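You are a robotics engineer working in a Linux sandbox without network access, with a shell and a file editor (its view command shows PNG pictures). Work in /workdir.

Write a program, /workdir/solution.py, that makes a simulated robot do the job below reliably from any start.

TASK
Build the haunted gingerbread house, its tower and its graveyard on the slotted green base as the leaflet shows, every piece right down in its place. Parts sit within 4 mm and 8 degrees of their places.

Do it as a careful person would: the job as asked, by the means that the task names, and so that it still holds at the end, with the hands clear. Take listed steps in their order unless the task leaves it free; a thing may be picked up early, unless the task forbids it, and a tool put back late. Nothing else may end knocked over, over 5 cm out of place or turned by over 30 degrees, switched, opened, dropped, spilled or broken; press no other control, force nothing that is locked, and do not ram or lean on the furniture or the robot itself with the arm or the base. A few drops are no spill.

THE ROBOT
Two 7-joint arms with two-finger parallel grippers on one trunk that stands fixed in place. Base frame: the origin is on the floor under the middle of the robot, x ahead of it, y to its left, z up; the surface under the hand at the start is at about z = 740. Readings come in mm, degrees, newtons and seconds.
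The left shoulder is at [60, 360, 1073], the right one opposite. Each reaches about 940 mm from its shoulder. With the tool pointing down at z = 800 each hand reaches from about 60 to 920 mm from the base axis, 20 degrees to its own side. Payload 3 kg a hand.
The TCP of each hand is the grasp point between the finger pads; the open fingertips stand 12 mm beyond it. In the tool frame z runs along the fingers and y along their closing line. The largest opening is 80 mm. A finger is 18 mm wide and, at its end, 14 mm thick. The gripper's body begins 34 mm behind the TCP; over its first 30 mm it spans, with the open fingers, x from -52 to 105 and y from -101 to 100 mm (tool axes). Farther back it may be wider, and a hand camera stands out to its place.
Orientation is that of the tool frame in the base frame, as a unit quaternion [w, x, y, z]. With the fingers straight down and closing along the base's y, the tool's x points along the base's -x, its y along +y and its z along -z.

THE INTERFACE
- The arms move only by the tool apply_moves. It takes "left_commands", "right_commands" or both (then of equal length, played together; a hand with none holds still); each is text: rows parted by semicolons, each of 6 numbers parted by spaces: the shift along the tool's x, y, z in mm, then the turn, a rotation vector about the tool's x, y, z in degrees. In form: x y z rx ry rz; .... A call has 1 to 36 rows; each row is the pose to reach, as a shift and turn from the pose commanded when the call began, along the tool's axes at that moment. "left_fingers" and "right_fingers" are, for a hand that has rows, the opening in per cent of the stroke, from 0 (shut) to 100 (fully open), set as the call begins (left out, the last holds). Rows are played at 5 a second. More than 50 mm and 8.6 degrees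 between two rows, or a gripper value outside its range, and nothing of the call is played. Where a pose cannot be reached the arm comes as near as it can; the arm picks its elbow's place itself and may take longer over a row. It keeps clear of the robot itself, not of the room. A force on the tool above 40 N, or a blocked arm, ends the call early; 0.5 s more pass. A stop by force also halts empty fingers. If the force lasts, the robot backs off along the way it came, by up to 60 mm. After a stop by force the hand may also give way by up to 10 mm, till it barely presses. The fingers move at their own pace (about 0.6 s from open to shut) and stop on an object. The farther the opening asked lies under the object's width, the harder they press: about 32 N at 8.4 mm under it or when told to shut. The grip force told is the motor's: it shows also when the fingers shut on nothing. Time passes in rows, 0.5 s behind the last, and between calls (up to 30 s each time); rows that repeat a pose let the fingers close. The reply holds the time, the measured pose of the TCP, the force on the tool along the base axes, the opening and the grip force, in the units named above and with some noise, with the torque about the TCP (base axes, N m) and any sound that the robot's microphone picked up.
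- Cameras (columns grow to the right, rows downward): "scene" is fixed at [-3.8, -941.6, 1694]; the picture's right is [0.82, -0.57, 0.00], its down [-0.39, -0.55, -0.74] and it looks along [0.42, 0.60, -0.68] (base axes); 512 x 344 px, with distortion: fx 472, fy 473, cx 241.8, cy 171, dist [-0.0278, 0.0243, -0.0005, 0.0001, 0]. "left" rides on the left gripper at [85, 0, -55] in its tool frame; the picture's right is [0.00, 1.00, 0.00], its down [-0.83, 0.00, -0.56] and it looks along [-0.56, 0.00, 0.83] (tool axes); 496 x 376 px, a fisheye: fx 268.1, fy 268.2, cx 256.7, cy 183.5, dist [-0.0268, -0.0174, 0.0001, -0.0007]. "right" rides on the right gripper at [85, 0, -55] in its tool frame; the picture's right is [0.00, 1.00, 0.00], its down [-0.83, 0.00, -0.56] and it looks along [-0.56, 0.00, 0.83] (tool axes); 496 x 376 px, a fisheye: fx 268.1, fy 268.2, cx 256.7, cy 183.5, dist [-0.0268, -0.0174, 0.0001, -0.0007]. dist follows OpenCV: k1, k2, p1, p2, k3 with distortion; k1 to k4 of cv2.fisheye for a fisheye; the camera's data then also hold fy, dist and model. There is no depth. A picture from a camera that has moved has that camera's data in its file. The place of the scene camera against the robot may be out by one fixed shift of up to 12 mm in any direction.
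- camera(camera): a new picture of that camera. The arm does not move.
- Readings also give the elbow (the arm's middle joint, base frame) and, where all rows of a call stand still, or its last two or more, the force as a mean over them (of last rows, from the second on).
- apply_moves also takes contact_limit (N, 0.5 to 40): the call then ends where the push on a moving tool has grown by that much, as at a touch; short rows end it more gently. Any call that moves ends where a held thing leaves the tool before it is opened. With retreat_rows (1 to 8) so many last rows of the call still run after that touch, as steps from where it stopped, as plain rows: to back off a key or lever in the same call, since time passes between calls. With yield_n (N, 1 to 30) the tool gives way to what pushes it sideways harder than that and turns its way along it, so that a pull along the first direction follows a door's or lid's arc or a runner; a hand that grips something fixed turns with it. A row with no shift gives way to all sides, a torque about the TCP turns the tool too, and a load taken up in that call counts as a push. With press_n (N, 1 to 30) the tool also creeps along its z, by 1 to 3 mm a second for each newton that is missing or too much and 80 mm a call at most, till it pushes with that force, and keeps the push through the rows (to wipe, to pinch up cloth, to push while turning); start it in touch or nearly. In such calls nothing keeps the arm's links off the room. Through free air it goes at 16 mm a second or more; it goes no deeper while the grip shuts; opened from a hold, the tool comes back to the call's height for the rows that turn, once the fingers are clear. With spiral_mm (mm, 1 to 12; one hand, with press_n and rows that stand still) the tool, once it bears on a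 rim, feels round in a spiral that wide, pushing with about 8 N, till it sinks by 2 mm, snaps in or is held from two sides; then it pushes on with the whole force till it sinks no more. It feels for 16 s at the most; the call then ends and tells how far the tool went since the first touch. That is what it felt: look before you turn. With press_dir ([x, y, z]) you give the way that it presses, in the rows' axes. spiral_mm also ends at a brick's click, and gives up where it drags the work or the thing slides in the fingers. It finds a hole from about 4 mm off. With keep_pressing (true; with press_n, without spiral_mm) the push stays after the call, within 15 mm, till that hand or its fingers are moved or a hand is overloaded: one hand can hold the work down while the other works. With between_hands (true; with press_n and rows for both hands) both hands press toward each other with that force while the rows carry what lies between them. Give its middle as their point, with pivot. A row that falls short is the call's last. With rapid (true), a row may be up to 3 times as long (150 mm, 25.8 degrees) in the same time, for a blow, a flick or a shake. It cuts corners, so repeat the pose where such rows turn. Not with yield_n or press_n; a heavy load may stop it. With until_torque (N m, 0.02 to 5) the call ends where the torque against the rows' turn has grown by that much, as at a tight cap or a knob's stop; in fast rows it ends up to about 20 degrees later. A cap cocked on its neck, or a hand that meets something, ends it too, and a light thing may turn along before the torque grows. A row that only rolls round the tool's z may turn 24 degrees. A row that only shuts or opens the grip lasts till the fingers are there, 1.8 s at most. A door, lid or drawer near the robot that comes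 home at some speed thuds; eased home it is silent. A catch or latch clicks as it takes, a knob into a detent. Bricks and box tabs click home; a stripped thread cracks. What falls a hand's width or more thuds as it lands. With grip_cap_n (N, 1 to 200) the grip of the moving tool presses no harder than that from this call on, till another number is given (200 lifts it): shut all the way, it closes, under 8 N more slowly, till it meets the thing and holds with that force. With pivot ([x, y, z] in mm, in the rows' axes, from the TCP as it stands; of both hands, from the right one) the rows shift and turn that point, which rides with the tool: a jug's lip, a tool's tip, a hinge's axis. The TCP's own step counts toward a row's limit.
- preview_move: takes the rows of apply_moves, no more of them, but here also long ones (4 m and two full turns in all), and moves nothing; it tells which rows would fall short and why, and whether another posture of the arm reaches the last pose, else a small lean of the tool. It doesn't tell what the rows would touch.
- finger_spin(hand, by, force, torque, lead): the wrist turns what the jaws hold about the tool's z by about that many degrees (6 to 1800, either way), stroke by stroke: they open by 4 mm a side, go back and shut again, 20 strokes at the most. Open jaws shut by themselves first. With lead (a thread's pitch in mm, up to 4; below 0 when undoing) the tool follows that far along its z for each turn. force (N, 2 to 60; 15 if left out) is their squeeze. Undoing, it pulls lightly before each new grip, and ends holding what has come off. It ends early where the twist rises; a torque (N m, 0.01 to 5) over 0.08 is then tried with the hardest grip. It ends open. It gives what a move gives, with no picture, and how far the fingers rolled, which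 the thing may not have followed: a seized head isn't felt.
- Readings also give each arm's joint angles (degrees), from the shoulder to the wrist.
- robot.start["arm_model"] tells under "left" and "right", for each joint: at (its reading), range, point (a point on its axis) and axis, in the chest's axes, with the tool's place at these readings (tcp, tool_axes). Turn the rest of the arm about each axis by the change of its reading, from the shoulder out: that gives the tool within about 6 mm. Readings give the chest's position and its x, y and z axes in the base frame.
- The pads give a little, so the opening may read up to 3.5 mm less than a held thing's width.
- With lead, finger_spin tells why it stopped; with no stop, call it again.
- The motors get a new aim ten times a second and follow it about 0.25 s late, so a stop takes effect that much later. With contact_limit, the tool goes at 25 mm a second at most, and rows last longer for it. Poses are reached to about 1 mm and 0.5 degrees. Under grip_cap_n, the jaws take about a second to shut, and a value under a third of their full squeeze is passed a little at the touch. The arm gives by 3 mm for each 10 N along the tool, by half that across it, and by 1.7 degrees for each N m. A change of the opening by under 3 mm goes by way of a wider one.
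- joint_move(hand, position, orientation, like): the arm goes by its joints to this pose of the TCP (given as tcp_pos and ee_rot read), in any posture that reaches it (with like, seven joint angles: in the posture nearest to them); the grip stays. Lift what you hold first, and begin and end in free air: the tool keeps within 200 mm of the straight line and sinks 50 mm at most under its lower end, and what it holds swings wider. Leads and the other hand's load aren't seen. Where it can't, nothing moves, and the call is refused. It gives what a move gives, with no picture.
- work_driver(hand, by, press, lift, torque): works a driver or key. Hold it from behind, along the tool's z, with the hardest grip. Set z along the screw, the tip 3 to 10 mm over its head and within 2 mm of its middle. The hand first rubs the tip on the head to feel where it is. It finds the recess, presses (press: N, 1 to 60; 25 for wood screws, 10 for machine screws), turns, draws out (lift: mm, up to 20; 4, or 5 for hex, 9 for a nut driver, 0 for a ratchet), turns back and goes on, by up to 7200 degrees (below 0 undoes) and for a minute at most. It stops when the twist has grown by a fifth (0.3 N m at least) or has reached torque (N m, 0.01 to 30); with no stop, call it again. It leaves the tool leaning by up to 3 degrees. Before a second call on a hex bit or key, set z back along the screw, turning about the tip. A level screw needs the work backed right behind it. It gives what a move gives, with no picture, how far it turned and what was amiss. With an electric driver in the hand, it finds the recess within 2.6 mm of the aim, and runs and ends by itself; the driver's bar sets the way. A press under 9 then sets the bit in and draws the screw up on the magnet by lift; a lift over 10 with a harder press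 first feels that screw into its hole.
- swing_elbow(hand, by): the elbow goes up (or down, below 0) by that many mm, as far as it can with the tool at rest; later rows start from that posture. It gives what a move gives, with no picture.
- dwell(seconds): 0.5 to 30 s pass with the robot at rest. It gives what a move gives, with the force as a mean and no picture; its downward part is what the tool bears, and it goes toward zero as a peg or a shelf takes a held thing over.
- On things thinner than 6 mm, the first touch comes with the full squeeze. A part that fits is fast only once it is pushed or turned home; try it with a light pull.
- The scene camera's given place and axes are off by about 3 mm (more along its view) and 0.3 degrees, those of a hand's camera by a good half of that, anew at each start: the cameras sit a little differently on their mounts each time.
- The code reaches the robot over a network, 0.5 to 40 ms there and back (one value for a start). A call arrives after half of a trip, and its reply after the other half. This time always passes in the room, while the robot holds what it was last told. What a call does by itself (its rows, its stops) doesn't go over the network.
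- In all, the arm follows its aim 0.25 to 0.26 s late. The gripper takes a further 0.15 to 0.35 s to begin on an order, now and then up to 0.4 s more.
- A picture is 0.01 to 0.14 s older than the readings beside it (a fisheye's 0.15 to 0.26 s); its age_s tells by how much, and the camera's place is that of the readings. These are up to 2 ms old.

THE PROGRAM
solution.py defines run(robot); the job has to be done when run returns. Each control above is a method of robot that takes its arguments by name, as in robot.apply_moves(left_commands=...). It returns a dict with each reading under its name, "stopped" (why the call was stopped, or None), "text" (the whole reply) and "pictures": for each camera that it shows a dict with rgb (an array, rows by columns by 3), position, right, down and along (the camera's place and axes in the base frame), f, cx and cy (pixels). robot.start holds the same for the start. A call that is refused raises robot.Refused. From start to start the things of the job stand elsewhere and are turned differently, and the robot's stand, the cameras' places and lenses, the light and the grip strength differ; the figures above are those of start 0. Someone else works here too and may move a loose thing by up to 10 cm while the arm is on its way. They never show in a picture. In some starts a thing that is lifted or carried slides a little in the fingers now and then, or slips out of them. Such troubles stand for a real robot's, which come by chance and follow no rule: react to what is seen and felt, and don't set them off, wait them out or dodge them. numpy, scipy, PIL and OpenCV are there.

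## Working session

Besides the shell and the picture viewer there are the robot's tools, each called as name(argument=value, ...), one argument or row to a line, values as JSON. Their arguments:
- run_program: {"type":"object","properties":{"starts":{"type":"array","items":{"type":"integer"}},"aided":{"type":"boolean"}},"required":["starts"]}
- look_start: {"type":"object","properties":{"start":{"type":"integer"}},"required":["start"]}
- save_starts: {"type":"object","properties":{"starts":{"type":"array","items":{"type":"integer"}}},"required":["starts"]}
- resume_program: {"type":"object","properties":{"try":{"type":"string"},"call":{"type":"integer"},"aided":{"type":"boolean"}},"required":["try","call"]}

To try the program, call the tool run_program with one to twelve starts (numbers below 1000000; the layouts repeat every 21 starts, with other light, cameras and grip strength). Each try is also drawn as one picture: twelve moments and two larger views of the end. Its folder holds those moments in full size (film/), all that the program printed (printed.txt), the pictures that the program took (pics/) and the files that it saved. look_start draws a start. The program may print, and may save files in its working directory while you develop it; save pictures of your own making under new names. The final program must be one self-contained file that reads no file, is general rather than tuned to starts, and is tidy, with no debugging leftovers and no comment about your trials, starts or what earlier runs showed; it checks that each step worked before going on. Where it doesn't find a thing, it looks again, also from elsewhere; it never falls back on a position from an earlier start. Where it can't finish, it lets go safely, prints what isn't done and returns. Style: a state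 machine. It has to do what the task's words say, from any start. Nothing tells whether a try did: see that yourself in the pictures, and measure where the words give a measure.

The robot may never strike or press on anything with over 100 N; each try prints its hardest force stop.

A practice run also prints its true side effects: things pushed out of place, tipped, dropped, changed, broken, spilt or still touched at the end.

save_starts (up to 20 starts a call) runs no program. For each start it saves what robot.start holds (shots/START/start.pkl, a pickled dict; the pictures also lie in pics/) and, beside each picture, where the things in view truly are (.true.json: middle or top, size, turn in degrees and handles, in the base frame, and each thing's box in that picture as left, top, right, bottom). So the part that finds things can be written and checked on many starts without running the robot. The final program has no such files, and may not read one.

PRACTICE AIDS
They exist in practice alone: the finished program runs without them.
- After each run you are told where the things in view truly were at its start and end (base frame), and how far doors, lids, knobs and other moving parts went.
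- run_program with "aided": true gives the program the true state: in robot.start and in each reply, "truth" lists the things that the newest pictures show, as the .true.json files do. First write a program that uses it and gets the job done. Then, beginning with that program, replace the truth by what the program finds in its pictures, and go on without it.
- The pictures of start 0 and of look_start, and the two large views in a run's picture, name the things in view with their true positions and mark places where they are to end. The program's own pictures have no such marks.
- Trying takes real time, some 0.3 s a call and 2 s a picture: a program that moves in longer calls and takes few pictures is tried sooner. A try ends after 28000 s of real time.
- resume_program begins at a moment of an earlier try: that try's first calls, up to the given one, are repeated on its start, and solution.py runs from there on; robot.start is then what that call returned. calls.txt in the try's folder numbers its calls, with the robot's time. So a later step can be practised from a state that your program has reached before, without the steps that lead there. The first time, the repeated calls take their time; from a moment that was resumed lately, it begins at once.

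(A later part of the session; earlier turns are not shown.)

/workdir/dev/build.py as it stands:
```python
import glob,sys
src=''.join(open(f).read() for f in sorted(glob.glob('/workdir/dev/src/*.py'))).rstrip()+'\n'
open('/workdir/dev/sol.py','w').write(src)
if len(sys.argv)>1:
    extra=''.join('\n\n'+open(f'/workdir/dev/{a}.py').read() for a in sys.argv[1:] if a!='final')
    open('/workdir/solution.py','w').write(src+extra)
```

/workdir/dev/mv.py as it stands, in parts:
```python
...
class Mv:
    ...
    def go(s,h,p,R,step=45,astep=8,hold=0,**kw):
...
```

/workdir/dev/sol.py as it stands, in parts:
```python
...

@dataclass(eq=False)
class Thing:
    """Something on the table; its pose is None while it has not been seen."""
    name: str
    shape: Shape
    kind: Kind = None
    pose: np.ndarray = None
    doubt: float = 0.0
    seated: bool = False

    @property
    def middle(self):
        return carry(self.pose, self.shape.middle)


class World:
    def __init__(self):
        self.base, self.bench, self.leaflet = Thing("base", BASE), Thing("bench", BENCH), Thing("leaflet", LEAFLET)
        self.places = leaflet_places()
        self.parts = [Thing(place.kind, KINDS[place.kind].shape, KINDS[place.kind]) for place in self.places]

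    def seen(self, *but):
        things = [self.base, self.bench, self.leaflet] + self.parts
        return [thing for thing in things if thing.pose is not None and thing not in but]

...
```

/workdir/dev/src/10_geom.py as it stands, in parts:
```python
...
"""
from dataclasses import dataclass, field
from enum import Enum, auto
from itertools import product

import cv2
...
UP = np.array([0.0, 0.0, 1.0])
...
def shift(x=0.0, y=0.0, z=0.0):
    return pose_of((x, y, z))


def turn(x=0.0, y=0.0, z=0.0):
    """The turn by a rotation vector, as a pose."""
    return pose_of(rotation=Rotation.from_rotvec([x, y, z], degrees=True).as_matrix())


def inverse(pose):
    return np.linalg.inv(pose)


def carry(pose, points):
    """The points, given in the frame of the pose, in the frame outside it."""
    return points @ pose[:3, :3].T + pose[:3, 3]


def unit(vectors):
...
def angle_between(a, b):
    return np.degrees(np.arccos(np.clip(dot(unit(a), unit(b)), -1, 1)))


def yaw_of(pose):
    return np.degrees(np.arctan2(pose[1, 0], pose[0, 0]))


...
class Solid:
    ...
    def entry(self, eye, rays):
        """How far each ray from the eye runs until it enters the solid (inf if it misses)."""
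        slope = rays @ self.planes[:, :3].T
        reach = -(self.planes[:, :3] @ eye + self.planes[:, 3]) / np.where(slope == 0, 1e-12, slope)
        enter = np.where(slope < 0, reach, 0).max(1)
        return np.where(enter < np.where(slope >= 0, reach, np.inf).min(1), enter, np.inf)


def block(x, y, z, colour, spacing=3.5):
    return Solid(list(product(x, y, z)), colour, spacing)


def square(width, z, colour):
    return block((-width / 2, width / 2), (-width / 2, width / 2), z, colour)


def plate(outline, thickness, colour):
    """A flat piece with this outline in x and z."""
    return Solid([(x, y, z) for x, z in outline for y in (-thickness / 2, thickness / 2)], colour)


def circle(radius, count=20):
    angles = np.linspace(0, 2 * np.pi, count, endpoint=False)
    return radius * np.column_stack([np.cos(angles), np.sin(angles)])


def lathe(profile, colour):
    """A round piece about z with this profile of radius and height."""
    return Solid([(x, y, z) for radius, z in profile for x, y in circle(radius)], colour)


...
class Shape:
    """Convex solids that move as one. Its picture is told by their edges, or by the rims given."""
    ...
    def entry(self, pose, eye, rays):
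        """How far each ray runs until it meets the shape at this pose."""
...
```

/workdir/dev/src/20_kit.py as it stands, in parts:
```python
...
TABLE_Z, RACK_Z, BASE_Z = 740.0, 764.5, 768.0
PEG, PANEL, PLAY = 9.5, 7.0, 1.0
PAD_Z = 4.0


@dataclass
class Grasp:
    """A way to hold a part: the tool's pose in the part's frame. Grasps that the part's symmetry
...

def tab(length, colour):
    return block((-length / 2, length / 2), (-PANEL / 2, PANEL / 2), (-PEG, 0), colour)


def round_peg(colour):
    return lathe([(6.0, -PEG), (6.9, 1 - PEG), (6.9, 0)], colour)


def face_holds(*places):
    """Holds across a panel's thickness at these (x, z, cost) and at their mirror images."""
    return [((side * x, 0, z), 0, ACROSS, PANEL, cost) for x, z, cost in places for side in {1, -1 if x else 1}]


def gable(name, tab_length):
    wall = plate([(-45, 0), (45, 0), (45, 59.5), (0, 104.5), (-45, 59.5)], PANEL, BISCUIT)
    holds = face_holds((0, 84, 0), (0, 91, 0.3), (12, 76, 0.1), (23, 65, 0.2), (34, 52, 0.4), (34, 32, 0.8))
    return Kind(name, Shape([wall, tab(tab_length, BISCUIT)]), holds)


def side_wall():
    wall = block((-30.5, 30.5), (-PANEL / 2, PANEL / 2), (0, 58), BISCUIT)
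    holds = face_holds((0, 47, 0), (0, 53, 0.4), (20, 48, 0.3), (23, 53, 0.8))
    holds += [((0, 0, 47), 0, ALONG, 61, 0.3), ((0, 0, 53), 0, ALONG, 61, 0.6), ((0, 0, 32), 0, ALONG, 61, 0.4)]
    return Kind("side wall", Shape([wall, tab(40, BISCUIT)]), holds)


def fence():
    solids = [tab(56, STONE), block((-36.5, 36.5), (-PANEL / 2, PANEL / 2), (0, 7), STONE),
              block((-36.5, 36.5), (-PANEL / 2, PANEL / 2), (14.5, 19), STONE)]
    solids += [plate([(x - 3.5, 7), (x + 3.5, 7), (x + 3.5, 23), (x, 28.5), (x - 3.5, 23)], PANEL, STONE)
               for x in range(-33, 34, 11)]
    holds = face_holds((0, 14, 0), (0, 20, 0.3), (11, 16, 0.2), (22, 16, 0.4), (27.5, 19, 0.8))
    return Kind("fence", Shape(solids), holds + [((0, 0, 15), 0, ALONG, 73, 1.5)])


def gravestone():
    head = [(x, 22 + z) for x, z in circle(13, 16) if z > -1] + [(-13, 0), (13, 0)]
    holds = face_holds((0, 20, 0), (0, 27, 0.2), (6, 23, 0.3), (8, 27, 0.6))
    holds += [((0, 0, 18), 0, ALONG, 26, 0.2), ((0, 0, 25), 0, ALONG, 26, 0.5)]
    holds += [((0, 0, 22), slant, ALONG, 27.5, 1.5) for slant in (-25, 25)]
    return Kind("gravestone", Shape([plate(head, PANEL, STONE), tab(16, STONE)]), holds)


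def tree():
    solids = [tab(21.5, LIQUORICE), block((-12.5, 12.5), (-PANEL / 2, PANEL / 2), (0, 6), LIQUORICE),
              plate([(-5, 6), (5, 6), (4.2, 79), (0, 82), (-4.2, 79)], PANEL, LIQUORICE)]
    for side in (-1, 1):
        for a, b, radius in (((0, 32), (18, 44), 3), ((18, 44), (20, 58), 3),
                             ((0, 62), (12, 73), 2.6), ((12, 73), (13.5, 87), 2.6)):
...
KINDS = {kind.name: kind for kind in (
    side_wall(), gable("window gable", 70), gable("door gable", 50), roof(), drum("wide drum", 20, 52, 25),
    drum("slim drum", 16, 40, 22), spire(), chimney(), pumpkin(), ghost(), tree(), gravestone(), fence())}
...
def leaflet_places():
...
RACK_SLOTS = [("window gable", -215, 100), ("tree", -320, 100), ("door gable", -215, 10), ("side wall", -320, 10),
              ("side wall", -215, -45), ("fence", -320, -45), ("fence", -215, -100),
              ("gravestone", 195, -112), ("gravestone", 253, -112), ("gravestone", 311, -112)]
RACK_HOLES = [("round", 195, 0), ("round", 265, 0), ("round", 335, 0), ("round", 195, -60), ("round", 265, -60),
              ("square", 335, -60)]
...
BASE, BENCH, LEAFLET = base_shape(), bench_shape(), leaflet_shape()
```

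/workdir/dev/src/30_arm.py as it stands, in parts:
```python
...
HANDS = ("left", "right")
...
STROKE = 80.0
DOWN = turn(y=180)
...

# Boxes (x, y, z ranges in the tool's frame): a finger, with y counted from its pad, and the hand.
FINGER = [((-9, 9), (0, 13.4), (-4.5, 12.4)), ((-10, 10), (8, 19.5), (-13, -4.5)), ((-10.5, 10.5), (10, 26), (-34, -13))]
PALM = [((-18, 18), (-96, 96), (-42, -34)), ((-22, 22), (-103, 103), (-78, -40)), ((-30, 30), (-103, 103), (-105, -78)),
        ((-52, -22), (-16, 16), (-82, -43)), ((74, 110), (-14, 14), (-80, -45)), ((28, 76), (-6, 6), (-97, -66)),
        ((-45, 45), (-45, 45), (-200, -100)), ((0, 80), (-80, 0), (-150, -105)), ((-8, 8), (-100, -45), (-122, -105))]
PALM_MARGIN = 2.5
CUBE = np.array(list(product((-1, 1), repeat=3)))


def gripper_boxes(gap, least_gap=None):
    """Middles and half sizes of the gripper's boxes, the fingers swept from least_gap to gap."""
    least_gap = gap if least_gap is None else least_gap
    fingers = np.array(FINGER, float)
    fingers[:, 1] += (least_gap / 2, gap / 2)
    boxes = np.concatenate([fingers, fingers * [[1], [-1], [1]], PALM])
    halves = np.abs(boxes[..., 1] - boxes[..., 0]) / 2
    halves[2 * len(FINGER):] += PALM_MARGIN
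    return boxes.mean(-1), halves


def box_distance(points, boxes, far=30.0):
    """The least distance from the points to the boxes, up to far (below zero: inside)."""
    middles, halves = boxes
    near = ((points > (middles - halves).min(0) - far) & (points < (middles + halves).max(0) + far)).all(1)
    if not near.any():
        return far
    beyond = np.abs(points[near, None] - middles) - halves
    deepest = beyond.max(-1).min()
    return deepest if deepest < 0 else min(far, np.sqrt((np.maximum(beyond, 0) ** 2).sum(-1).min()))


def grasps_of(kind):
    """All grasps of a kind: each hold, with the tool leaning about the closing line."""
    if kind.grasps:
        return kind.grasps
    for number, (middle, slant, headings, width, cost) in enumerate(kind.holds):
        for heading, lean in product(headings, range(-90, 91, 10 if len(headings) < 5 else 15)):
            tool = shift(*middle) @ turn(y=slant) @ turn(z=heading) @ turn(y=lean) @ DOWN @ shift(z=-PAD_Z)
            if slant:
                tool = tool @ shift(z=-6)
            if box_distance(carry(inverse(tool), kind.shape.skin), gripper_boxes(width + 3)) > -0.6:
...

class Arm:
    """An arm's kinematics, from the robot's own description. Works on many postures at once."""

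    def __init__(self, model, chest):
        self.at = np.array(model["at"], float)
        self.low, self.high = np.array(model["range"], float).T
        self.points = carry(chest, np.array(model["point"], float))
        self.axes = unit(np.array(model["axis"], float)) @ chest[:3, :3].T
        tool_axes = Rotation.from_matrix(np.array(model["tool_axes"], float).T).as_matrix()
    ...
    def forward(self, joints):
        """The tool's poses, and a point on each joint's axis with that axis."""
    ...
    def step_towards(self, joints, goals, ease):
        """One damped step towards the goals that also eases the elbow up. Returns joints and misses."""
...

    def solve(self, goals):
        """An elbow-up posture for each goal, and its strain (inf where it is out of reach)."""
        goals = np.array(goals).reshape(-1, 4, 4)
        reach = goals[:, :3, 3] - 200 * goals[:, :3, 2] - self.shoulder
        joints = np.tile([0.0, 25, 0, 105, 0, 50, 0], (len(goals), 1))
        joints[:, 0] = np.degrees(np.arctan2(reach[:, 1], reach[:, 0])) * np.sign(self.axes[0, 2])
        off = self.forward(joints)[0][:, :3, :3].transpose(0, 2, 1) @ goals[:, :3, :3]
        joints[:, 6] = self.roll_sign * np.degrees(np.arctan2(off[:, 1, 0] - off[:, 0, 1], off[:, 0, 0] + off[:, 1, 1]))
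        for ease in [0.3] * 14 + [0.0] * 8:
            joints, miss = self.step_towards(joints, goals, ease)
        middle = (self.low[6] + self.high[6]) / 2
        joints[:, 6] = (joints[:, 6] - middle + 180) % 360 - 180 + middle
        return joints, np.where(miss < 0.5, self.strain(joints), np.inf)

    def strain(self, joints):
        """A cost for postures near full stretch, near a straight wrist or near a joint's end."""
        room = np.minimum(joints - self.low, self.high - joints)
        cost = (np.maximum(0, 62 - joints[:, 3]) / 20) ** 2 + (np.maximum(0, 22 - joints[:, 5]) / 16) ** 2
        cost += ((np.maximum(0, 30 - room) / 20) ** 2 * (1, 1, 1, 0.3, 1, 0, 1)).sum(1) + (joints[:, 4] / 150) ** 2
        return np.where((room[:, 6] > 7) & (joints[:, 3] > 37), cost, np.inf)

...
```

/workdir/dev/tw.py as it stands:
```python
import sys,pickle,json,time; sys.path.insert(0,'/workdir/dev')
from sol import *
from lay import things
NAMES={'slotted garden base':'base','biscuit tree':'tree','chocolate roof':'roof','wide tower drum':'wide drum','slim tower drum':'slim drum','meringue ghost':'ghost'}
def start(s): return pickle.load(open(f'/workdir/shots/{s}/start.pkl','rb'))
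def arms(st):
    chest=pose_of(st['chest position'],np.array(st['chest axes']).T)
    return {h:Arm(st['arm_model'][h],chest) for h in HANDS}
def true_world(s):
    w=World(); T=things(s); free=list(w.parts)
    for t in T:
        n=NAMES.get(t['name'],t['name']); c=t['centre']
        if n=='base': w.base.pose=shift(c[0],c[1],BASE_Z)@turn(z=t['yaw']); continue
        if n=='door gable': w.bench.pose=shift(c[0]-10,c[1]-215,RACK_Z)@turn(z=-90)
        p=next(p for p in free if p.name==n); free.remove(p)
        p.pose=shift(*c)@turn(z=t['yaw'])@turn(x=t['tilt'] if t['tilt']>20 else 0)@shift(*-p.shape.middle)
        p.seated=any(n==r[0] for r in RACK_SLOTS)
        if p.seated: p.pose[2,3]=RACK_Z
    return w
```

View /workdir/dev/b.png

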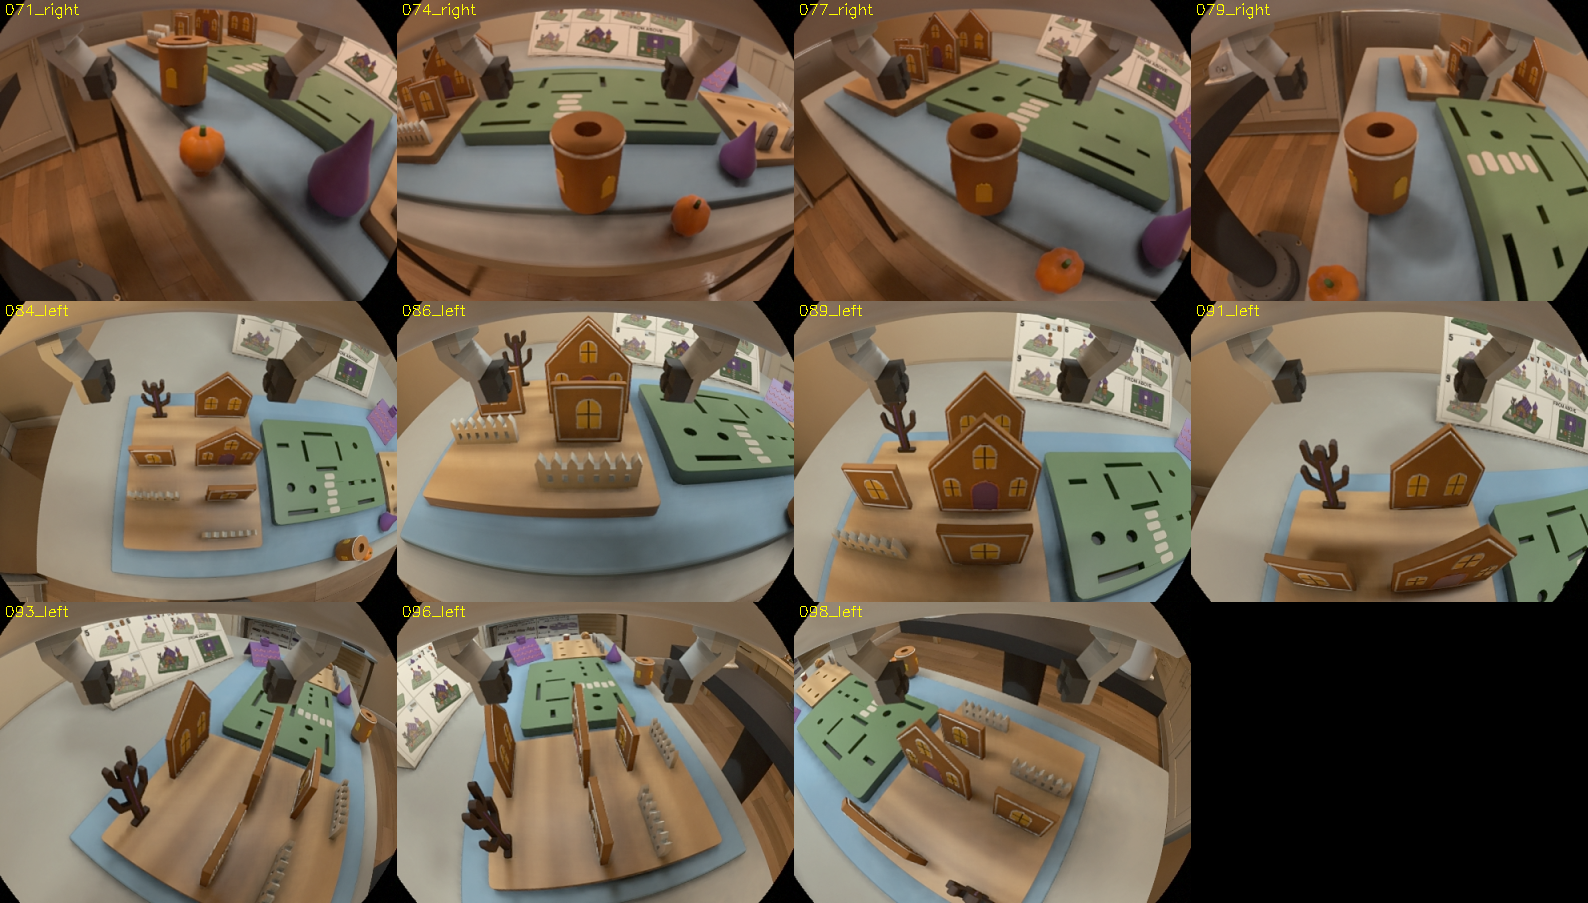

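View /workdir/dev/a.png

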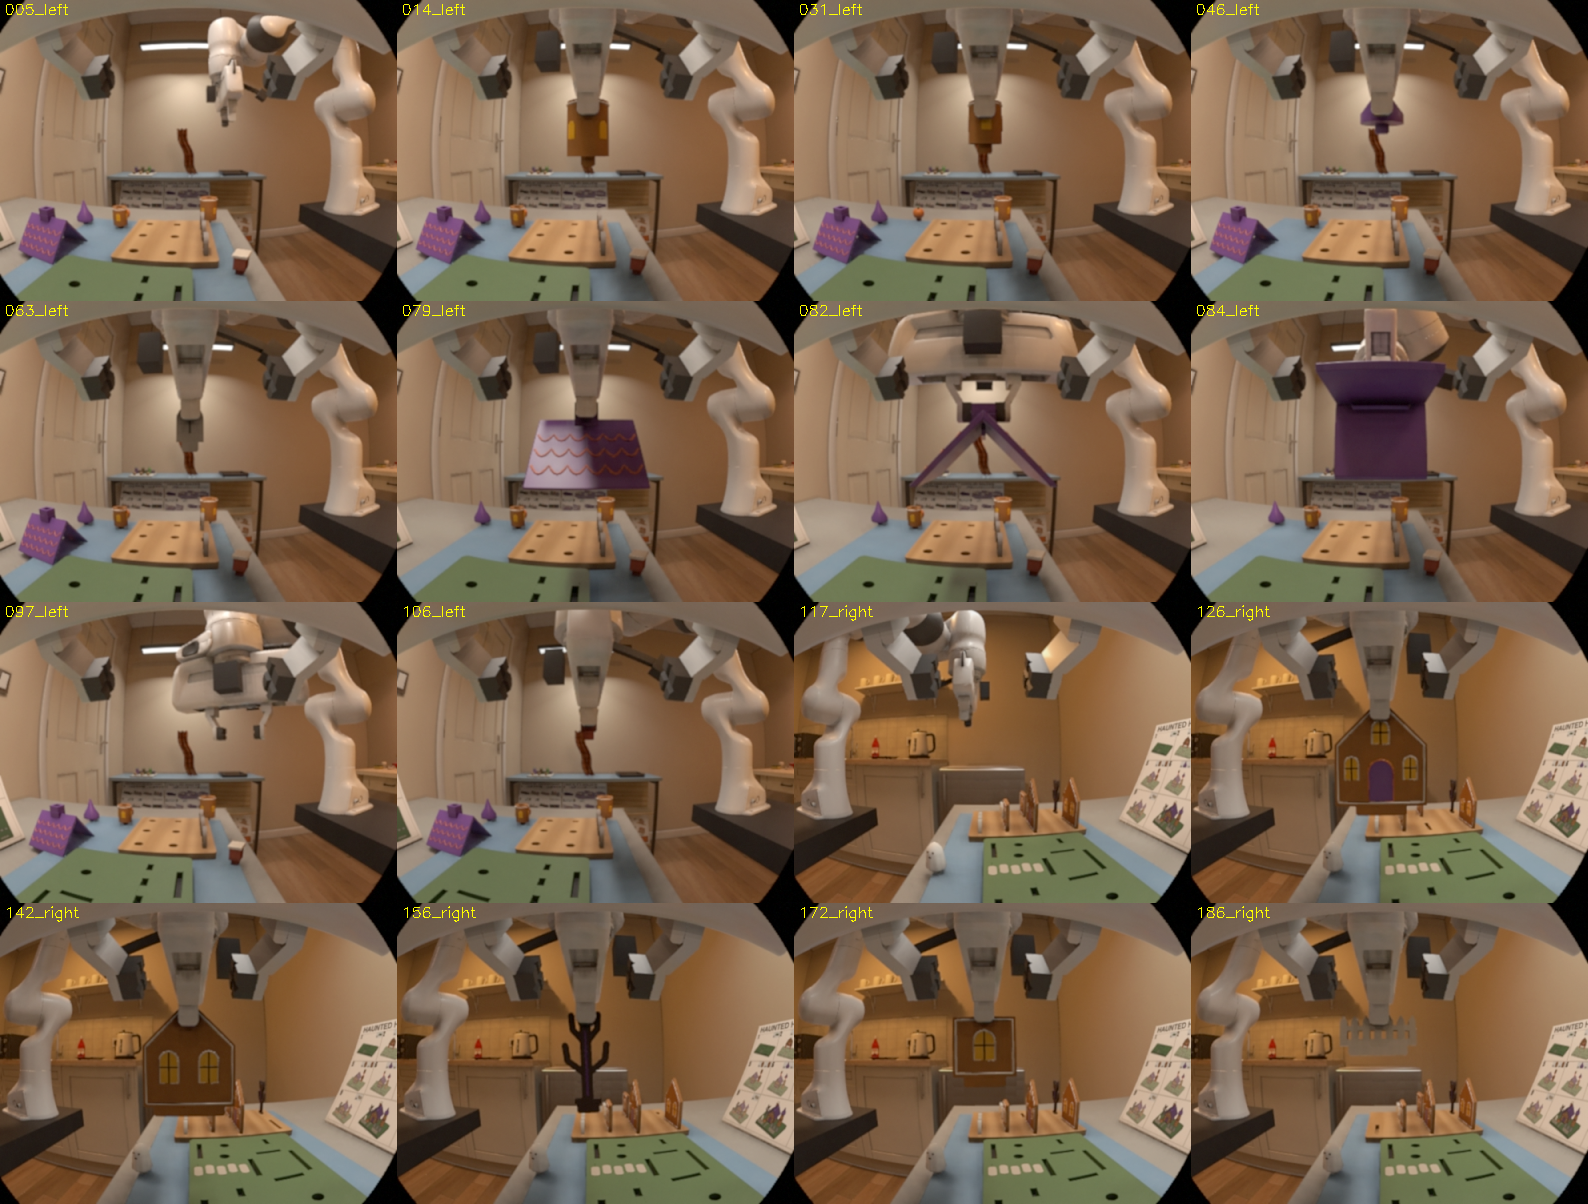

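```bash
cd /workdir && python - <<'E'
import re
p='dev/src/10_geom.py'; s=open(p).read()
s=s.replace('''        slope = rays @ self.planes[:, :3].T
        reach = -(self.planes[:, :3] @ eye + self.planes[:, 3]) / np.where(slope == 0, 1e-12, slope)
''','''        slope = rays @ self.planes[:, :3].T
        reach = -(eye @ self.planes[:, :3].T + self.planes[:, 3]) / np.where(slope == 0, 1e-12, slope)
''')
s=s.replace('''def carry(pose, points):
    """The points, given in the frame of the pose, in the frame outside it."""
    return points @ pose[:3, :3].T + pose[:3, 3]
''','''def carry(pose, points):
    """The points, given in the frame of the pose (or of each pose), in the frame outside it."""
    place = pose[:3, 3] if pose.ndim == 2 else pose[..., None, :3, 3]
    return points @ np.swapaxes(pose[..., :3, :3], -1, -2) + place
''')
open(p,'w').write(s)

p='dev/src/20_kit.py'; s=open(p).read()
a=s.index('@dataclass\nclass Grasp'); b=s.index('def tab(')
s=s[:a]+'''@dataclass(eq=False)
class Kind:
    """A sort of part.
    holds: places for the pads, as (middle, heading of the closing line, its slant, cost).
    peg: the length of its tab, or the sort of its peg.
    sides: in how many headings it has the same form; faces: in how many it also looks the same.
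    rests: the tilts at which it can rest. marks: spots of colour that tell its heading."""
    name: str
    shape: Shape
    holds: list
    peg: object = None
    sides: int = 2
    faces: int = 2
    rests: tuple = (0, 90)
    marks: tuple = ()

    def twist(self, steps):
        return turn(z=360 * steps / self.sides)


ACROSS, ALONG, ROUND = 0, 90, 24


'''+s[b:]
a=s.index('def face_holds'); b=s.index('KINDS = ')
s=s[:a]+'''def face_holds(*places):
    """Holds across a panel's thickness at these (x, z, cost) and at their mirror images."""
    return [((side * x, 0, z), ACROSS, 0, cost) for x, z, cost in places for side in {1, -1 if x else 1}]


def middle_holds(heading, *places):
    """Holds on a part's axis at these (z, cost)."""
    return [((0, 0, z), heading, 0, cost) for z, cost in places]


def gable(name, tab_length):
    wall = plate([(-45, 0), (45, 0), (45, 59.5), (0, 104.5), (-45, 59.5)], PANEL, BISCUIT)
    holds = face_holds((0, 84, 0), (0, 91, 0.2), (12, 76, 0.1), (23, 65, 0.1), (34, 52, 0.3), (34, 32, 0.5))
    holds += [((side * 15.2, 0, 77.5), ALONG, side * 22.5, 5) for side in (-1, 1)]
    return Kind(name, Shape([wall, tab(tab_length, BISCUIT)]), holds, tab_length)


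def side_wall():
    wall = block((-30.5, 30.5), (-PANEL / 2, PANEL / 2), (0, 58), BISCUIT)
    holds = face_holds((0, 47, 0), (0, 53, 0.2), (20, 48, 0.2), (23, 53, 0.4))
    holds += middle_holds(ALONG, (47, 0.2), (53, 0.3), (32, 0.2))
    return Kind("side wall", Shape([wall, tab(40, BISCUIT)]), holds, 40)


def fence():
    solids = [tab(56, STONE), block((-36.5, 36.5), (-PANEL / 2, PANEL / 2), (0, 7), STONE),
              block((-36.5, 36.5), (-PANEL / 2, PANEL / 2), (14.5, 19), STONE)]
    solids += [plate([(x - 3.5, 7), (x + 3.5, 7), (x + 3.5, 23), (x, 28.5), (x - 3.5, 23)], PANEL, STONE)
               for x in range(-33, 34, 11)]
    holds = face_holds((0, 14, 0), (0, 20, 0.2), (11, 16, 0.1), (22, 16, 0.2), (27.5, 19, 0.4))
    return Kind("fence", Shape(solids), holds + middle_holds(ALONG, (15, 0.8), (19, 0.9)), 56)


def gravestone():
    head = [(x, 22 + z) for x, z in circle(13, 16) if z > -1] + [(-13, 0), (13, 0)]
    holds = face_holds((0, 20, 0), (0, 27, 0.1), (6, 23, 0.2), (8, 27, 0.3))
    holds += middle_holds(ALONG, (18, 0.1), (25, 0.3))
    holds += [((rise * np.sin(np.radians(slant)), 0, 22 + rise * np.cos(np.radians(slant))), ALONG, slant, 1.0)
              for slant in (-30, -20, 20, 30) for rise in (6,)]
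    return Kind("gravestone", Shape([plate(head, PANEL, STONE), tab(16, STONE)]), holds, 16)


def tree():
    solids = [tab(21.5, LIQUORICE), block((-12.5, 12.5), (-PANEL / 2, PANEL / 2), (0, 6), LIQUORICE),
              plate([(-5, 6), (5, 6), (4.2, 79), (0, 82), (-4.2, 79)], PANEL, LIQUORICE)]
    for side in (-1, 1):
        for a, b, radius in (((0, 32), (18, 44), 3), ((18, 44), (20, 58), 3),
                             ((0, 62), (12, 73), 2.6), ((12, 73), (13.5, 87), 2.6)):
            ends = [(side * (x + u), z + v) for x, z in (a, b) for u, v in circle(radius, 8)]
            solids.append(plate(ends, PANEL, LIQUORICE))
    holds = face_holds((0, 68, 0), (0, 75, 0.2), (0, 58, 0.2)) + middle_holds(ALONG, (81, 0.7), (55, 0.5))
    return Kind("tree", Shape(solids), holds, 21.5)


def roof():
    slopes = [plate([(0, 51.3), (0, 58.6), (side * 58, 3.6), (side * 54.4, 0)], 92, PURPLE) for side in (-1, 1)]
    holds = middle_holds(ACROSS, (68, 0.1), (71, 0.2)) + middle_holds(ALONG, (63, 0), (67, 0.1))
    return Kind("roof", Shape(slopes + [square(22, (48, 73), PURPLE)]), holds, rests=(0,))


def drum(name, radius, height, window_z):
    body = lathe([(radius, 0), (radius, height)], BISCUIT)
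    holds = middle_holds(ACROSS, (height - 22, 0), (height - 13, 0.05), (height - 6, 0.3))
    windows = [(carry(turn(z=heading), np.array([0, -radius, window_z])), YELLOW) for heading in (0, 120, 240)]
    return Kind(name, Shape([body, round_peg(BISCUIT)]), holds, "round", ROUND, 3, (0, 90), windows)


def spire():
    solids = [lathe([(20, 0), (21, 5), (19.5, 11), (15, 18), (10.5, 25)], PURPLE),
              lathe([(10.5, 25), (5, 36), (0.8, 48.5)], PURPLE), round_peg(PURPLE)]
    return Kind("spire", Shape(solids), middle_holds(ACROSS, (7, 0), (11, 0.1)), "round", ROUND, ROUND, (0, 31, 116))


def chimney():
    solids = [square(12, (-PEG, 0), BRICK), square(18, (0, 19.5), BRICK), square(22, (19.5, 24.5), SUGAR)]
    return Kind("chimney", Shape(solids), middle_holds(ACROSS, (17, 0), (22, 0.1)), "square", 4, 4, (0, 84, 180))


def pumpkin():
    solids = [lathe([(7, 0), (12, 3), (14.5, 9), (14.5, 12), (12, 18), (6, 21)], ORANGE), round_peg(ORANGE),
              square(3.5, (21, 26), LIQUORICE)]
    holds = middle_holds(ACROSS, (12, 0), (15, 0.2))
    return Kind("pumpkin", Shape(solids), holds, "round", ROUND, ROUND, (0, 60, 130))


def ghost():
    body = lathe([(14, 0), (13.2, 12), (11.5, 26), (9, 34), (5, 40), (1, 42)], SUGAR)
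    holds = middle_holds(ACROSS, (13, 0), (20, 0.1), (27, 0.3))
    face = [(np.array(p), BLACK) for p in ((-4, -10, 29), (4, -10, 29), (0, -12, 21))]
    return Kind("ghost", Shape([body, round_peg(SUGAR)]), holds, "round", ROUND, 1, (0, 96), face)


'''+s[b:]
s=s.replace("PAD_Z = 4.0\n","")
open(p,'w').write(s)

p='dev/src/30_arm.py'; s=open(p).read()
a=s.index('# Boxes (x, y, z'); b=s.index('class Arm:')
s=s[:a]+'''# Boxes (x, y, z ranges in the tool's frame): a finger, with y counted from its pad, and the hand.
FINGER = [((-9, 9), (0, 13.4), (-4.5, 12.4)), ((-10, 10), (8, 19.5), (-13, -4.5)), ((-10.5, 10.5), (10, 26), (-34, -13))]
PALM = [((-18, 18), (-96, 96), (-42, -34)), ((-22, 22), (-103, 103), (-78, -40)), ((-30, 30), (-103, 103), (-105, -78)),
        ((-52, -22), (-16, 16), (-82, -43)), ((74, 110), (-14, 14), (-80, -45)), ((28, 76), (-6, 6), (-97, -66)),
        ((-45, 45), (-45, 45), (-200, -100)), ((0, 80), (-80, 0), (-150, -105)), ((-8, 8), (-100, -45), (-122, -105))]
PAD_Z, APPROACH = 4.0, 40.0
MIRROR = np.array([1, -1, 1])


def gripper_boxes(gap, sweep=0.0):
    """The low and high corners of the gripper's boxes, drawn out backwards by sweep."""
    finger = np.array(FINGER, float) + [[0], [gap / 2], [0]]
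    boxes = np.sort(np.concatenate([finger, finger * MIRROR[:, None], PALM]), axis=2)
    return boxes[..., 0] - (0, 0, sweep), boxes[..., 1]


def box_depth(points, boxes):
    """How deep each point lies in the boxes (below zero: outside)."""
    low, high = boxes
    return np.minimum(points[:, None] - low, high - points[:, None]).min(2).max(1)


def box_skin(boxes, spacing, sweep=0.0):
    """Points on the outside of these boxes, drawn out backwards by sweep."""
    low, high = np.array(boxes, float)[..., 0] - (0, 0, sweep), np.array(boxes, float)[..., 1]
    points = np.array([point for a, b in zip(low, high) for point in product(
        *(np.linspace(u, v, 1 + int(np.ceil((v - u) / spacing))) for u, v in zip(a, b)))])
    return points[box_depth(points, (low, high)) < 0.1]


FINGER_SKIN, PALM_SKIN = box_skin(FINGER, 4.5), box_skin(PALM[:6], 9)
WRIST_SKIN = box_skin(PALM[6:], 20)


@dataclass
class Grasps:
    """All grasps of a kind: the tool's poses in the part's frame by side and number, the part's
    width between the pads and the cost by number."""
    tools: np.ndarray
    widths: np.ndarray
    costs: np.ndarray


@cache
def grasps_of(kind):
    """Each hold of the kind, with the tool leaning about the closing line as far as it can."""
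    found = []
    for (middle, heading, slant, cost), lean in product(kind.holds, range(-90, 91, 15 if kind.sides == ROUND else 10)):
        tool = shift(*middle) @ turn(y=slant) @ turn(z=heading) @ turn(y=lean) @ DOWN @ shift(z=-PAD_Z)
        skin = carry(inverse(tool), kind.shape.skin)
        between = skin[(np.abs(skin[:, [0, 2]] - (0, PAD_Z)) < 9).all(1), 1]
        tool, skin = tool @ shift(y=(between.max() + between.min()) / 2), skin - (0, (between.max() + between.min()) / 2, 0)
        width = np.ptp(between)
        if width < STROKE - 4 and box_depth(skin, gripper_boxes(width + 3, APPROACH)).max() < -1:
            found.append((tool, width, cost))
    tools, widths, costs = map(np.array, zip(*found))
    return Grasps(np.array([kind.twist(side) @ tools for side in range(kind.sides)]), widths, costs)


'''+s[b:]
open(p,'w').write(s)
p='dev/src/10_geom.py'; s=open(p).read()
s=s.replace("from dataclasses import dataclass, field\nfrom enum import Enum, auto\n","from dataclasses import dataclass, field\nfrom enum import Enum, auto\nfrom functools import cache\n")
open(p,'w').write(s)
E
cat > dev/src/40_world.py <<'E'
# ----------------------------------------------------------------------------------------------
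# What is on the table
# ----------------------------------------------------------------------------------------------

@dataclass(eq=False)
class Thing:
    """Something on the table. Its pose is None while it has not been seen, and doubt is how far
    that pose may be out. A seated part has its tab or peg in a slot or hole."""
    name: str
    shape: Shape
    kind: Kind = None
    pose: np.ndarray = None
    doubt: float = 0.0
    seated: bool = False

    @property
    def middle(self):
        return carry(self.pose, self.shape.middle)


class World:
    def __init__(self):
        self.base, self.bench, self.leaflet = Thing("base", BASE), Thing("bench", BENCH), Thing("leaflet", LEAFLET)
        self.places = leaflet_places()
        self.parts = [Thing(place.kind, KINDS[place.kind].shape, KINDS[place.kind]) for place in self.places]

    def seen(self, *but):
        things = [self.base, self.bench, self.leaflet] + self.parts
        return [thing for thing in things if thing.pose is not None and thing not in but]

    def goal(self, place):
        """The pose that the part of this place is to have, as things stand now."""
        if place.on == "base":
            return self.base.pose @ place.pose
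        below = next(other for other in self.places if other.kind == place.on)
        goal = self.goal(below) @ place.pose
        if below.part is not None:
            goal[:2, 3] = (below.part.pose @ place.pose)[:2, 3]
            if place.on == "roof":
                goal = goal @ turn(z=(yaw_of(below.part.pose) - yaw_of(goal) + 45) % 90 - 45)
        return goal

    def floor(self, points):
        """The height of the table, mat, rack or base under each point."""
        height = np.full(points.shape[:-1], TABLE_Z)
        for slab in (self.bench, self.base):
            for solid in slab.shape.solids if slab.pose is not None else ():
                local, low, high = carry(inverse(slab.pose), points), solid.corners.min(0), solid.corners.max(0)
                over = ((local[..., :2] > low[:2]) & (local[..., :2] < high[:2])).all(-1)
                height[over] = np.maximum(height[over], slab.pose[2, 3] + high[2])
        return height

    def laid_down(self, shape, pose):
        """The pose moved up or down until the shape touches what is under it."""
        corners = carry(pose, shape.corners)
        return shift(z=(self.floor(corners) - corners[:, 2]).max()) @ pose

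    def sockets(self, part):
        """The poses that the part could have in the slots and holes that are free."""
        sockets = [(KINDS[name].peg, self.bench.pose @ shift(x, y)) for name, x, y in RACK_SLOTS]
        sockets += [(peg, self.bench.pose @ shift(x, y)) for peg, x, y in RACK_HOLES]
        sockets += [(KINDS[place.kind].peg, self.goal(place)) for place in self.places if place.on == "base"]
        peg, others = part.kind.peg, [other.pose[:3, 3] for other in self.seen(part) if other.kind]
        return [pose for socket, pose in sockets
                if socket is not None and (socket == peg or str not in (type(socket), type(peg)) and socket > peg)
                and np.linalg.norm(others - pose[:3, 3], axis=1).min() > 20]


@lru_cache(maxsize=64)
def heights_of(shape, pose_bytes, doubt):
    """The shape's top as seen from above, on a millimetre grid, and that grid's first corner."""
    pose = np.frombuffer(pose_bytes).reshape(4, 4)
    corners, ceiling = carry(pose, shape.corners)[:, :2], 2000.0
    low, high = np.floor(corners.min(0) - doubt).astype(int), np.ceil(corners.max(0) + doubt).astype(int) + 1
    grid = np.mgrid[low[0]:high[0], low[1]:high[1]].reshape(2, -1).T
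    eyes = carry(inverse(pose), np.column_stack([grid, np.full(len(grid), ceiling)]))
    depth = np.min([solid.entry(eyes, -pose[2:3, :3]) for solid in shape.solids], axis=0)
    heights = np.maximum(ceiling - depth, 0).reshape(high - low).astype(np.float32)
    return cv2.dilate(heights, cv2.getStructuringElement(cv2.MORPH_ELLIPSE, (2 * doubt + 1,) * 2)), low


class Terrain:
    """The heights of the table and of these things on it, to keep the robot clear of them."""
    CORNER, CELLS, MARGINS = np.array([0, -950]), np.array([1500, 1900]), (0, 1, 2, 3, 5, 7, 10, 14, 20)

    def __init__(self, things):
        heights = np.full(self.CELLS, 4 * TABLE_Z, np.int16)
        for thing in things:
            patch, low = heights_of(thing.shape, thing.pose.tobytes(), round(thing.doubt))
            (x, y), (width, depth) = np.clip(low - self.CORNER, 0, self.CELLS - patch.shape), patch.shape
            heights[x:x + width, y:y + depth] = np.maximum(heights[x:x + width, y:y + depth], 4 * patch)
        self.layers = [heights]
        for margin in range(1, self.MARGINS[-1] + 1):
            heights = cv2.dilate(heights, cv2.getStructuringElement(cv2.MORPH_CROSS if margin % 2 else cv2.MORPH_RECT, (3, 3)))
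            if margin in self.MARGINS:
                self.layers.append(heights)

    def room(self, points):
        """For each set of points (the last two axes), its distance from the terrain, up to 20 mm."""
        sets = points.reshape(-1, *points.shape[-2:])
        which, number = np.nonzero(sets[..., 2] < self.layers[0].max() / 4 + self.MARGINS[-1])
        near = sets[which, number]
        x, y = np.clip(np.rint(near[:, :2] - self.CORNER).astype(int), 0, self.CELLS - 1).T
        each, doubtful = np.full(len(near), -np.inf), np.arange(len(near))
        for margin, layer in zip(self.MARGINS[::-1], self.layers[::-1]):
            doubtful = doubtful[each[doubtful] < margin]
            above = near[doubtful, 2] - layer[x[doubtful], y[doubtful]] / 4
            each[doubtful] = np.maximum(each[doubtful], np.minimum(margin, above))
        room = np.full(len(sets), float(self.MARGINS[-1]))
        np.minimum.at(room, which, each)
        return room.reshape(points.shape[:-2])

    def finger_room(self, tools, gaps):
        finger = FINGER_SKIN + np.multiply.outer(np.broadcast_to(gaps, len(tools)) / 2, (0, 1, 0))[:, None]
        return self.room(carry(tools, np.concatenate([finger, finger * MIRROR], 1)))

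    def arm_room(self, tools, balls):
        """The room around the hand, less its fingers, and around the arm."""
        under = (balls[:, :, None, :3] + balls[:, :, None, 3:] * UNDERSIDE).reshape(len(balls), -1, 3)
        return np.min([self.room(carry(tools, PALM_SKIN)) - 3.5, self.room(carry(tools, WRIST_SKIN)) - 7,
                       self.room(under) - 5], axis=0)


UNDERSIDE = np.vstack([[(0, 0, -1)]] + [np.column_stack([circle(np.cos(dip), 10), np.full(10, -np.sin(dip))])
                                        for dip in (0, 0.5, 1)])


# ----------------------------------------------------------------------------------------------
# How to take hold of a part and where to put it
# ----------------------------------------------------------------------------------------------

@dataclass
class Stances:
    """An arm at a part in one pose, for every grasp (by side and number): the tool's pose, the
    posture, and the cost and the fingers' opening for picking the part up and for letting it go."""
    tools: np.ndarray
    joints: np.ndarray
    pick_cost: np.ndarray
    pick_opening: np.ndarray
    put_cost: np.ndarray
    put_opening: np.ndarray


def crowding(room):
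    """The cost of having so little room."""
    return np.where(room > 0.4, (np.maximum(0, 7 - room) / 3.5) ** 2, np.inf)


def stances(terrain, arm, kind, pose, seated):
    grasps = grasps_of(kind)
    tools = (pose @ grasps.tools).reshape(-1, 4, 4)
    widths = np.tile(grasps.widths, kind.sides)
    lean = angle_between(tools[:, :3, 2], -UP)
    cost = np.where(lean < 86, np.tile(grasps.costs, kind.sides) / 2 + (lean / 55) ** 2, np.inf)
    if not seated:
        slant = np.degrees(np.arcsin(np.abs(tools[:, 2, 1]).clip(0, 1)))
        cost += np.where(slant < 30, (slant / 12) ** 2, np.inf)
    joints, room = np.zeros((len(tools), 7)), np.zeros(len(tools))
    live = np.isfinite(cost)
    joints[live], strain = arm.solve(tools[live])
    cost[live] += np.maximum(strain, arm.solve(shift(z=APPROACH) @ tools[live], joints[live])[1])
    live = np.isfinite(cost)
    balls = arm.balls(joints[live])
    room[live] = np.minimum(terrain.arm_room(tools[live], balls), terrain.arm_room(tools[live] @ shift(z=-APPROACH), balls))
    live &= room > 0
    tables = []
    for slacks in (((18, 0), (11, 0.4), (7, 1.2)), ((10, 0), (6, 0.3), (3.5, 0.8))):
        costs = np.full((len(slacks), len(tools)), np.inf)
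        openings = np.minimum(STROKE, widths + np.array(slacks)[:, :1])
        for n, (_, price) in enumerate(slacks):
            rooms = [terrain.finger_room(tools[live] @ shift(z=-back), gaps[live]) + 1.5
                     for back, gaps in ((0, widths), (0, openings[n]), (APPROACH / 2, openings[n]))]
            tight = np.where(np.min(rooms, axis=0) > 2, np.min(rooms + [room[live]], axis=0), 0)
            costs[n, live] = cost[live] + price + crowding(tight)
        tables += [costs.min(0), openings[costs.argmin(0), np.arange(len(tools))]]
    return Stances(*(table.reshape(kind.sides, -1, *table.shape[1:]) for table in [tools, joints] + tables))


def leg_costs(start, end):
    """The cost of each way from one pose to another: by the part's twist at the end, side and number."""
    return np.array([start.pick_cost + np.roll(end.put_cost, -twist, 0) for twist in range(len(start.tools))])


E
python - <<'E'
p='/workdir/dev/src/10_geom.py'; s=open(p).read()
s=s.replace("from functools import cache\n","from functools import cache, lru_cache\n"); open(p,'w').write(s)
p='/workdir/dev/src/30_arm.py'; s=open(p).read()
a=s.index('    def solve(self'); b=s.index('    def strain(')
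s=s[:a]+'''    def solve(self, goals, joints=None):
        """An elbow-up posture for each goal, near the joints if given, and its strain (inf where the
        goal is out of reach)."""
        if not len(goals):
            return np.zeros((0, 7)), np.zeros(0)
        middle, eases = (self.low[6] + self.high[6]) / 2, [0.0] * 8
        if joints is None:
            reach = goals[:, :3, 3] - 200 * goals[:, :3, 2] - self.shoulder
            joints = np.tile([0.0, 25, 0, 105, 0, 50, 0], (len(goals), 1))
            joints[:, 0] = np.degrees(np.arctan2(reach[:, 1], reach[:, 0])) * np.sign(self.axes[0, 2])
            off = self.forward(joints)[0][:, :3, :3].transpose(0, 2, 1) @ goals[:, :3, :3]
            joints[:, 6] = self.roll_sign * np.degrees(np.arctan2(off[:, 1, 0] - off[:, 0, 1], off[:, 0, 0] + off[:, 1, 1]))
            for _ in range(14):
                joints, _ = self.step_towards(joints, goals, 0.3)
            joints[:, 6] = (joints[:, 6] - middle + 180) % 360 - 180 + middle
        for _ in range(8):
            joints, miss = self.step_towards(joints, goals, 0.0)
        return joints, np.where(miss < 0.5, self.strain(joints), np.inf)

'''.replace("        middle, eases = (self.low[6] + self.high[6]) / 2, [0.0] * 8\n","        middle = (self.low[6] + self.high[6]) / 2\n")+s[b:]
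open(p,'w').write(s)
E
cat > dev/feas.py <<'E'
from tw import *
if '-v' in sys.argv:
  for k in KINDS.values(): g=grasps_of(k); print(k.name,g.tools.shape[:2],sorted(set(g.widths.round(0))))
  print(len(FINGER_SKIN),len(PALM_SKIN),len(WRIST_SKIN))
for s in map(int,[a for a in sys.argv[1:] if a!='-v']):
    t0=time.time(); w=true_world(s); A=arms(start(s)); out=[]
    for pl in w.places:
        best=(np.inf,); k=KINDS[pl.kind]
        cands=[p for p in w.parts if p.name==pl.kind and not any(q.part is p for q in w.places)]
        goal=w.goal(pl); pk={h:np.inf for h in HANDS}; pt=dict(pk)
        T=Terrain(w.seen(*cands[:1]))
        put={h:stances(T,A[h],k,goal,True) for h in HANDS}
        for p in cands:
            if p.pose is None: continue
            T=Terrain(w.seen(p))
            for h in HANDS:
                get=stances(T,A[h],k,p.pose,p.seated); pk[h]=min(pk[h],get.pick_cost.min())
                L=leg_costs(get,put[h]); t,sd,n=np.unravel_index(L.argmin(),L.shape)
                if L.min()<best[0]: best=(L.min(),h,p,grasps_of(k).widths[n],put[h].tools[(sd+t)%k.sides,n])
        p=best[2] if best[0]<np.inf else cands[0]
        p.pose=goal; pl.part=p; p.seated=True
        n=pl.kind[:4]; pt={h:put[h].put_cost.min() for h in HANDS}
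        if best[0]<7: out.append(f"{n}:{best[1][0]}{best[0]:.0f}")
        elif pl.kind in('ghost','pumpkin'): out.append(f"{n}[{pt['left']:.0f} {pt['right']:.0f}]")
        else: out.append(f"**{n}{best[0]:.0f}(pk {pk['left']:.0f} {pk['right']:.0f} put {pt['left']:.0f} {pt['right']:.0f})")
    print(s,f'{time.time()-t0:.0f}s',' '.join(out),flush=True)
E
export OMP_NUM_THREADS=1 OPENBLAS_NUM_THREADS=1; python dev/build.py && cd dev && python -m cProfile -s tottime feas.py -v 0 | head -45
```

```text
side wall (2, 154) [np.float64(7.0), np.float64(61.0)]
window gable (2, 140) [np.float64(7.0), np.float64(71.0), np.float64(72.0), np.float64(73.0), np.float64(74.0)]
door gable (2, 140) [np.float64(7.0), np.float64(71.0), np.float64(72.0), np.float64(73.0), np.float64(74.0)]
roof (2, 47) [np.float64(22.0)]
wide drum (24, 39) [np.float64(40.0)]
slim drum (24, 39) [np.float64(32.0)]
spire (24, 22) [np.float64(42.0)]
chimney (4, 38) [np.float64(22.0)]
pumpkin (24, 26) [np.float64(29.0)]
ghost (24, 39) [np.float64(24.0), np.float64(25.0), np.float64(26.0), np.float64(27.0), np.float64(28.0)]
tree (2, 95) [np.float64(7.0), np.float64(32.0), np.float64(46.0)]
gravestone (2, 202) [np.float64(7.0), np.float64(26.0), np.float64(27.0), np.float64(28.0), np.float64(29.0), np.float64(30.0), np.float64(31.0)]
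fence (2, 156) [np.float64(7.0), np.float64(73.0)]
278 1308 208
         1811530 function calls (1796901 primitive calls) in 4.751 seconds

   Ordered by: internal time

   ncalls  tottime  percall  cumtime  percall filename:lineno(function)
    33442    0.766    0.000    0.766    0.000 {method 'reduce' of 'numpy.ufunc' objects}
      480    0.613    0.001    0.952    0.002 sol.py:681(room)
     1414    0.410    0.000    1.007    0.001 sol.py:437(box_depth)
      672    0.306    0.000    0.540    0.001 sol.py:493(forward)
      632    0.272    0.000    0.277    0.000 _linalg.py:1689(svd)
     1913    0.219    0.000    0.222    0.000 sol.py:43(carry)
      241    0.176    0.001    0.176    0.001 {dilate}
      630    0.171    0.000    1.114    0.002 sol.py:507(step_towards)
      360    0.119    0.000    0.970    0.003 sol.py:696(finger_room)
     1938    0.106    0.000    0.108    0.000 _methods.py:98(_clip)
    64/61    0.104    0.002    0.107    0.002 {built-in method _imp.create_dynamic}
      480    0.090    0.000    0.090    0.000 {method 'at' of 'numpy.ufunc' objects}
     7682    0.081    0.000    0.268    0.000 numeric.py:1556(cross)
       52    0.074    0.001    0.297    0.006 sol.py:96(__init__)
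      480    0.067    0.000    0.067    0.000 {method 'nonzero' of 'numpy.ndarray' objects}
    46348    0.066    0.000    0.104    0.000 numeric.py:1420(normalize_axis_tuple)
      630    0.047    0.000    0.052    0.000 _linalg.py:382(solve)
    23150    0.045    0.000    0.168    0.000 numeric.py:1482(moveaxis)
    19569    0.044    0.000    0.076    0.000 _linalg.py:2623(norm)
       70    0.044    0.001    0.125    0.002 sol.py:120(entry)
       13    0.040    0.003    1.175    0.090 sol.py:464(grasps_of)
      719    0.033    0.000    0.033    0.000 {method 'read' of '_io.BufferedReader' objects}
    14628    0.028    0.000    0.085    0.000 sol.py:49(unit)
    20514    0.028    0.000    0.038    0.000 _twodim_base_impl.py:176(eye)
      363    0.026    0.000    0.026    0.000 {built-in method marshal.loads}
     4448    0.025    0.000    0.037    0.000 sol.py:34(turn)
```

```bash
cd /workdir/dev && export OMP_NUM_THREADS=1 OPENBLAS_NUM_THREADS=1; (python feas.py 0 1 2 3 4 5 6 7 8 9 10 > /tmp/f1.txt &  python feas.py 11 12 13 14 15 16 17 18 19 20 > /tmp/f2.txt; wait); cat /tmp/f1.txt /tmp/f2.txt
```

```text
Traceback (most recent call last):
  File "/workdir/dev/feas.py", line 17, in <module>
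    get=stances(T,A[h],k,p.pose,p.seated); pk[h]=min(pk[h],get.pick_cost.min())
  File "/workdir/dev/sol.py", line 747, in stances
    room[live] = np.minimum(terrain.arm_room(tools[live], balls), terrain.arm_room(tools[live] @ shift(z=-APPROACH), balls))
                            ~~~~~~~~~~~~~~~~^^^^^^^^^^^^^^^^^^^^
  File "/workdir/dev/sol.py", line 702, in arm_room
    under = (balls[:, :, None, :3] + balls[:, :, None, 3:] * UNDERSIDE).reshape(len(balls), -1, 3)
ValueError: cannot reshape array of size 0 into shape (0,newaxis,3)
Traceback (most recent call last):
  File "/workdir/dev/feas.py", line 17, in <module>
    get=stances(T,A[h],k,p.pose,p.seated); pk[h]=min(pk[h],get.pick_cost.min())
  File "/workdir/dev/sol.py", line 747, in stances
    room[live] = np.minimum(terrain.arm_room(tools[live], balls), terrain.arm_room(tools[live] @ shift(z=-APPROACH), balls))
                            ~~~~~~~~~~~~~~~~^^^^^^^^^^^^^^^^^^^^
  File "/workdir/dev/sol.py", line 702, in arm_room
    under = (balls[:, :, None, :3] + balls[:, :, None, 3:] * UNDERSIDE).reshape(len(balls), -1, 3)
ValueError: cannot reshape array of size 0 into shape (0,newaxis,3)
```

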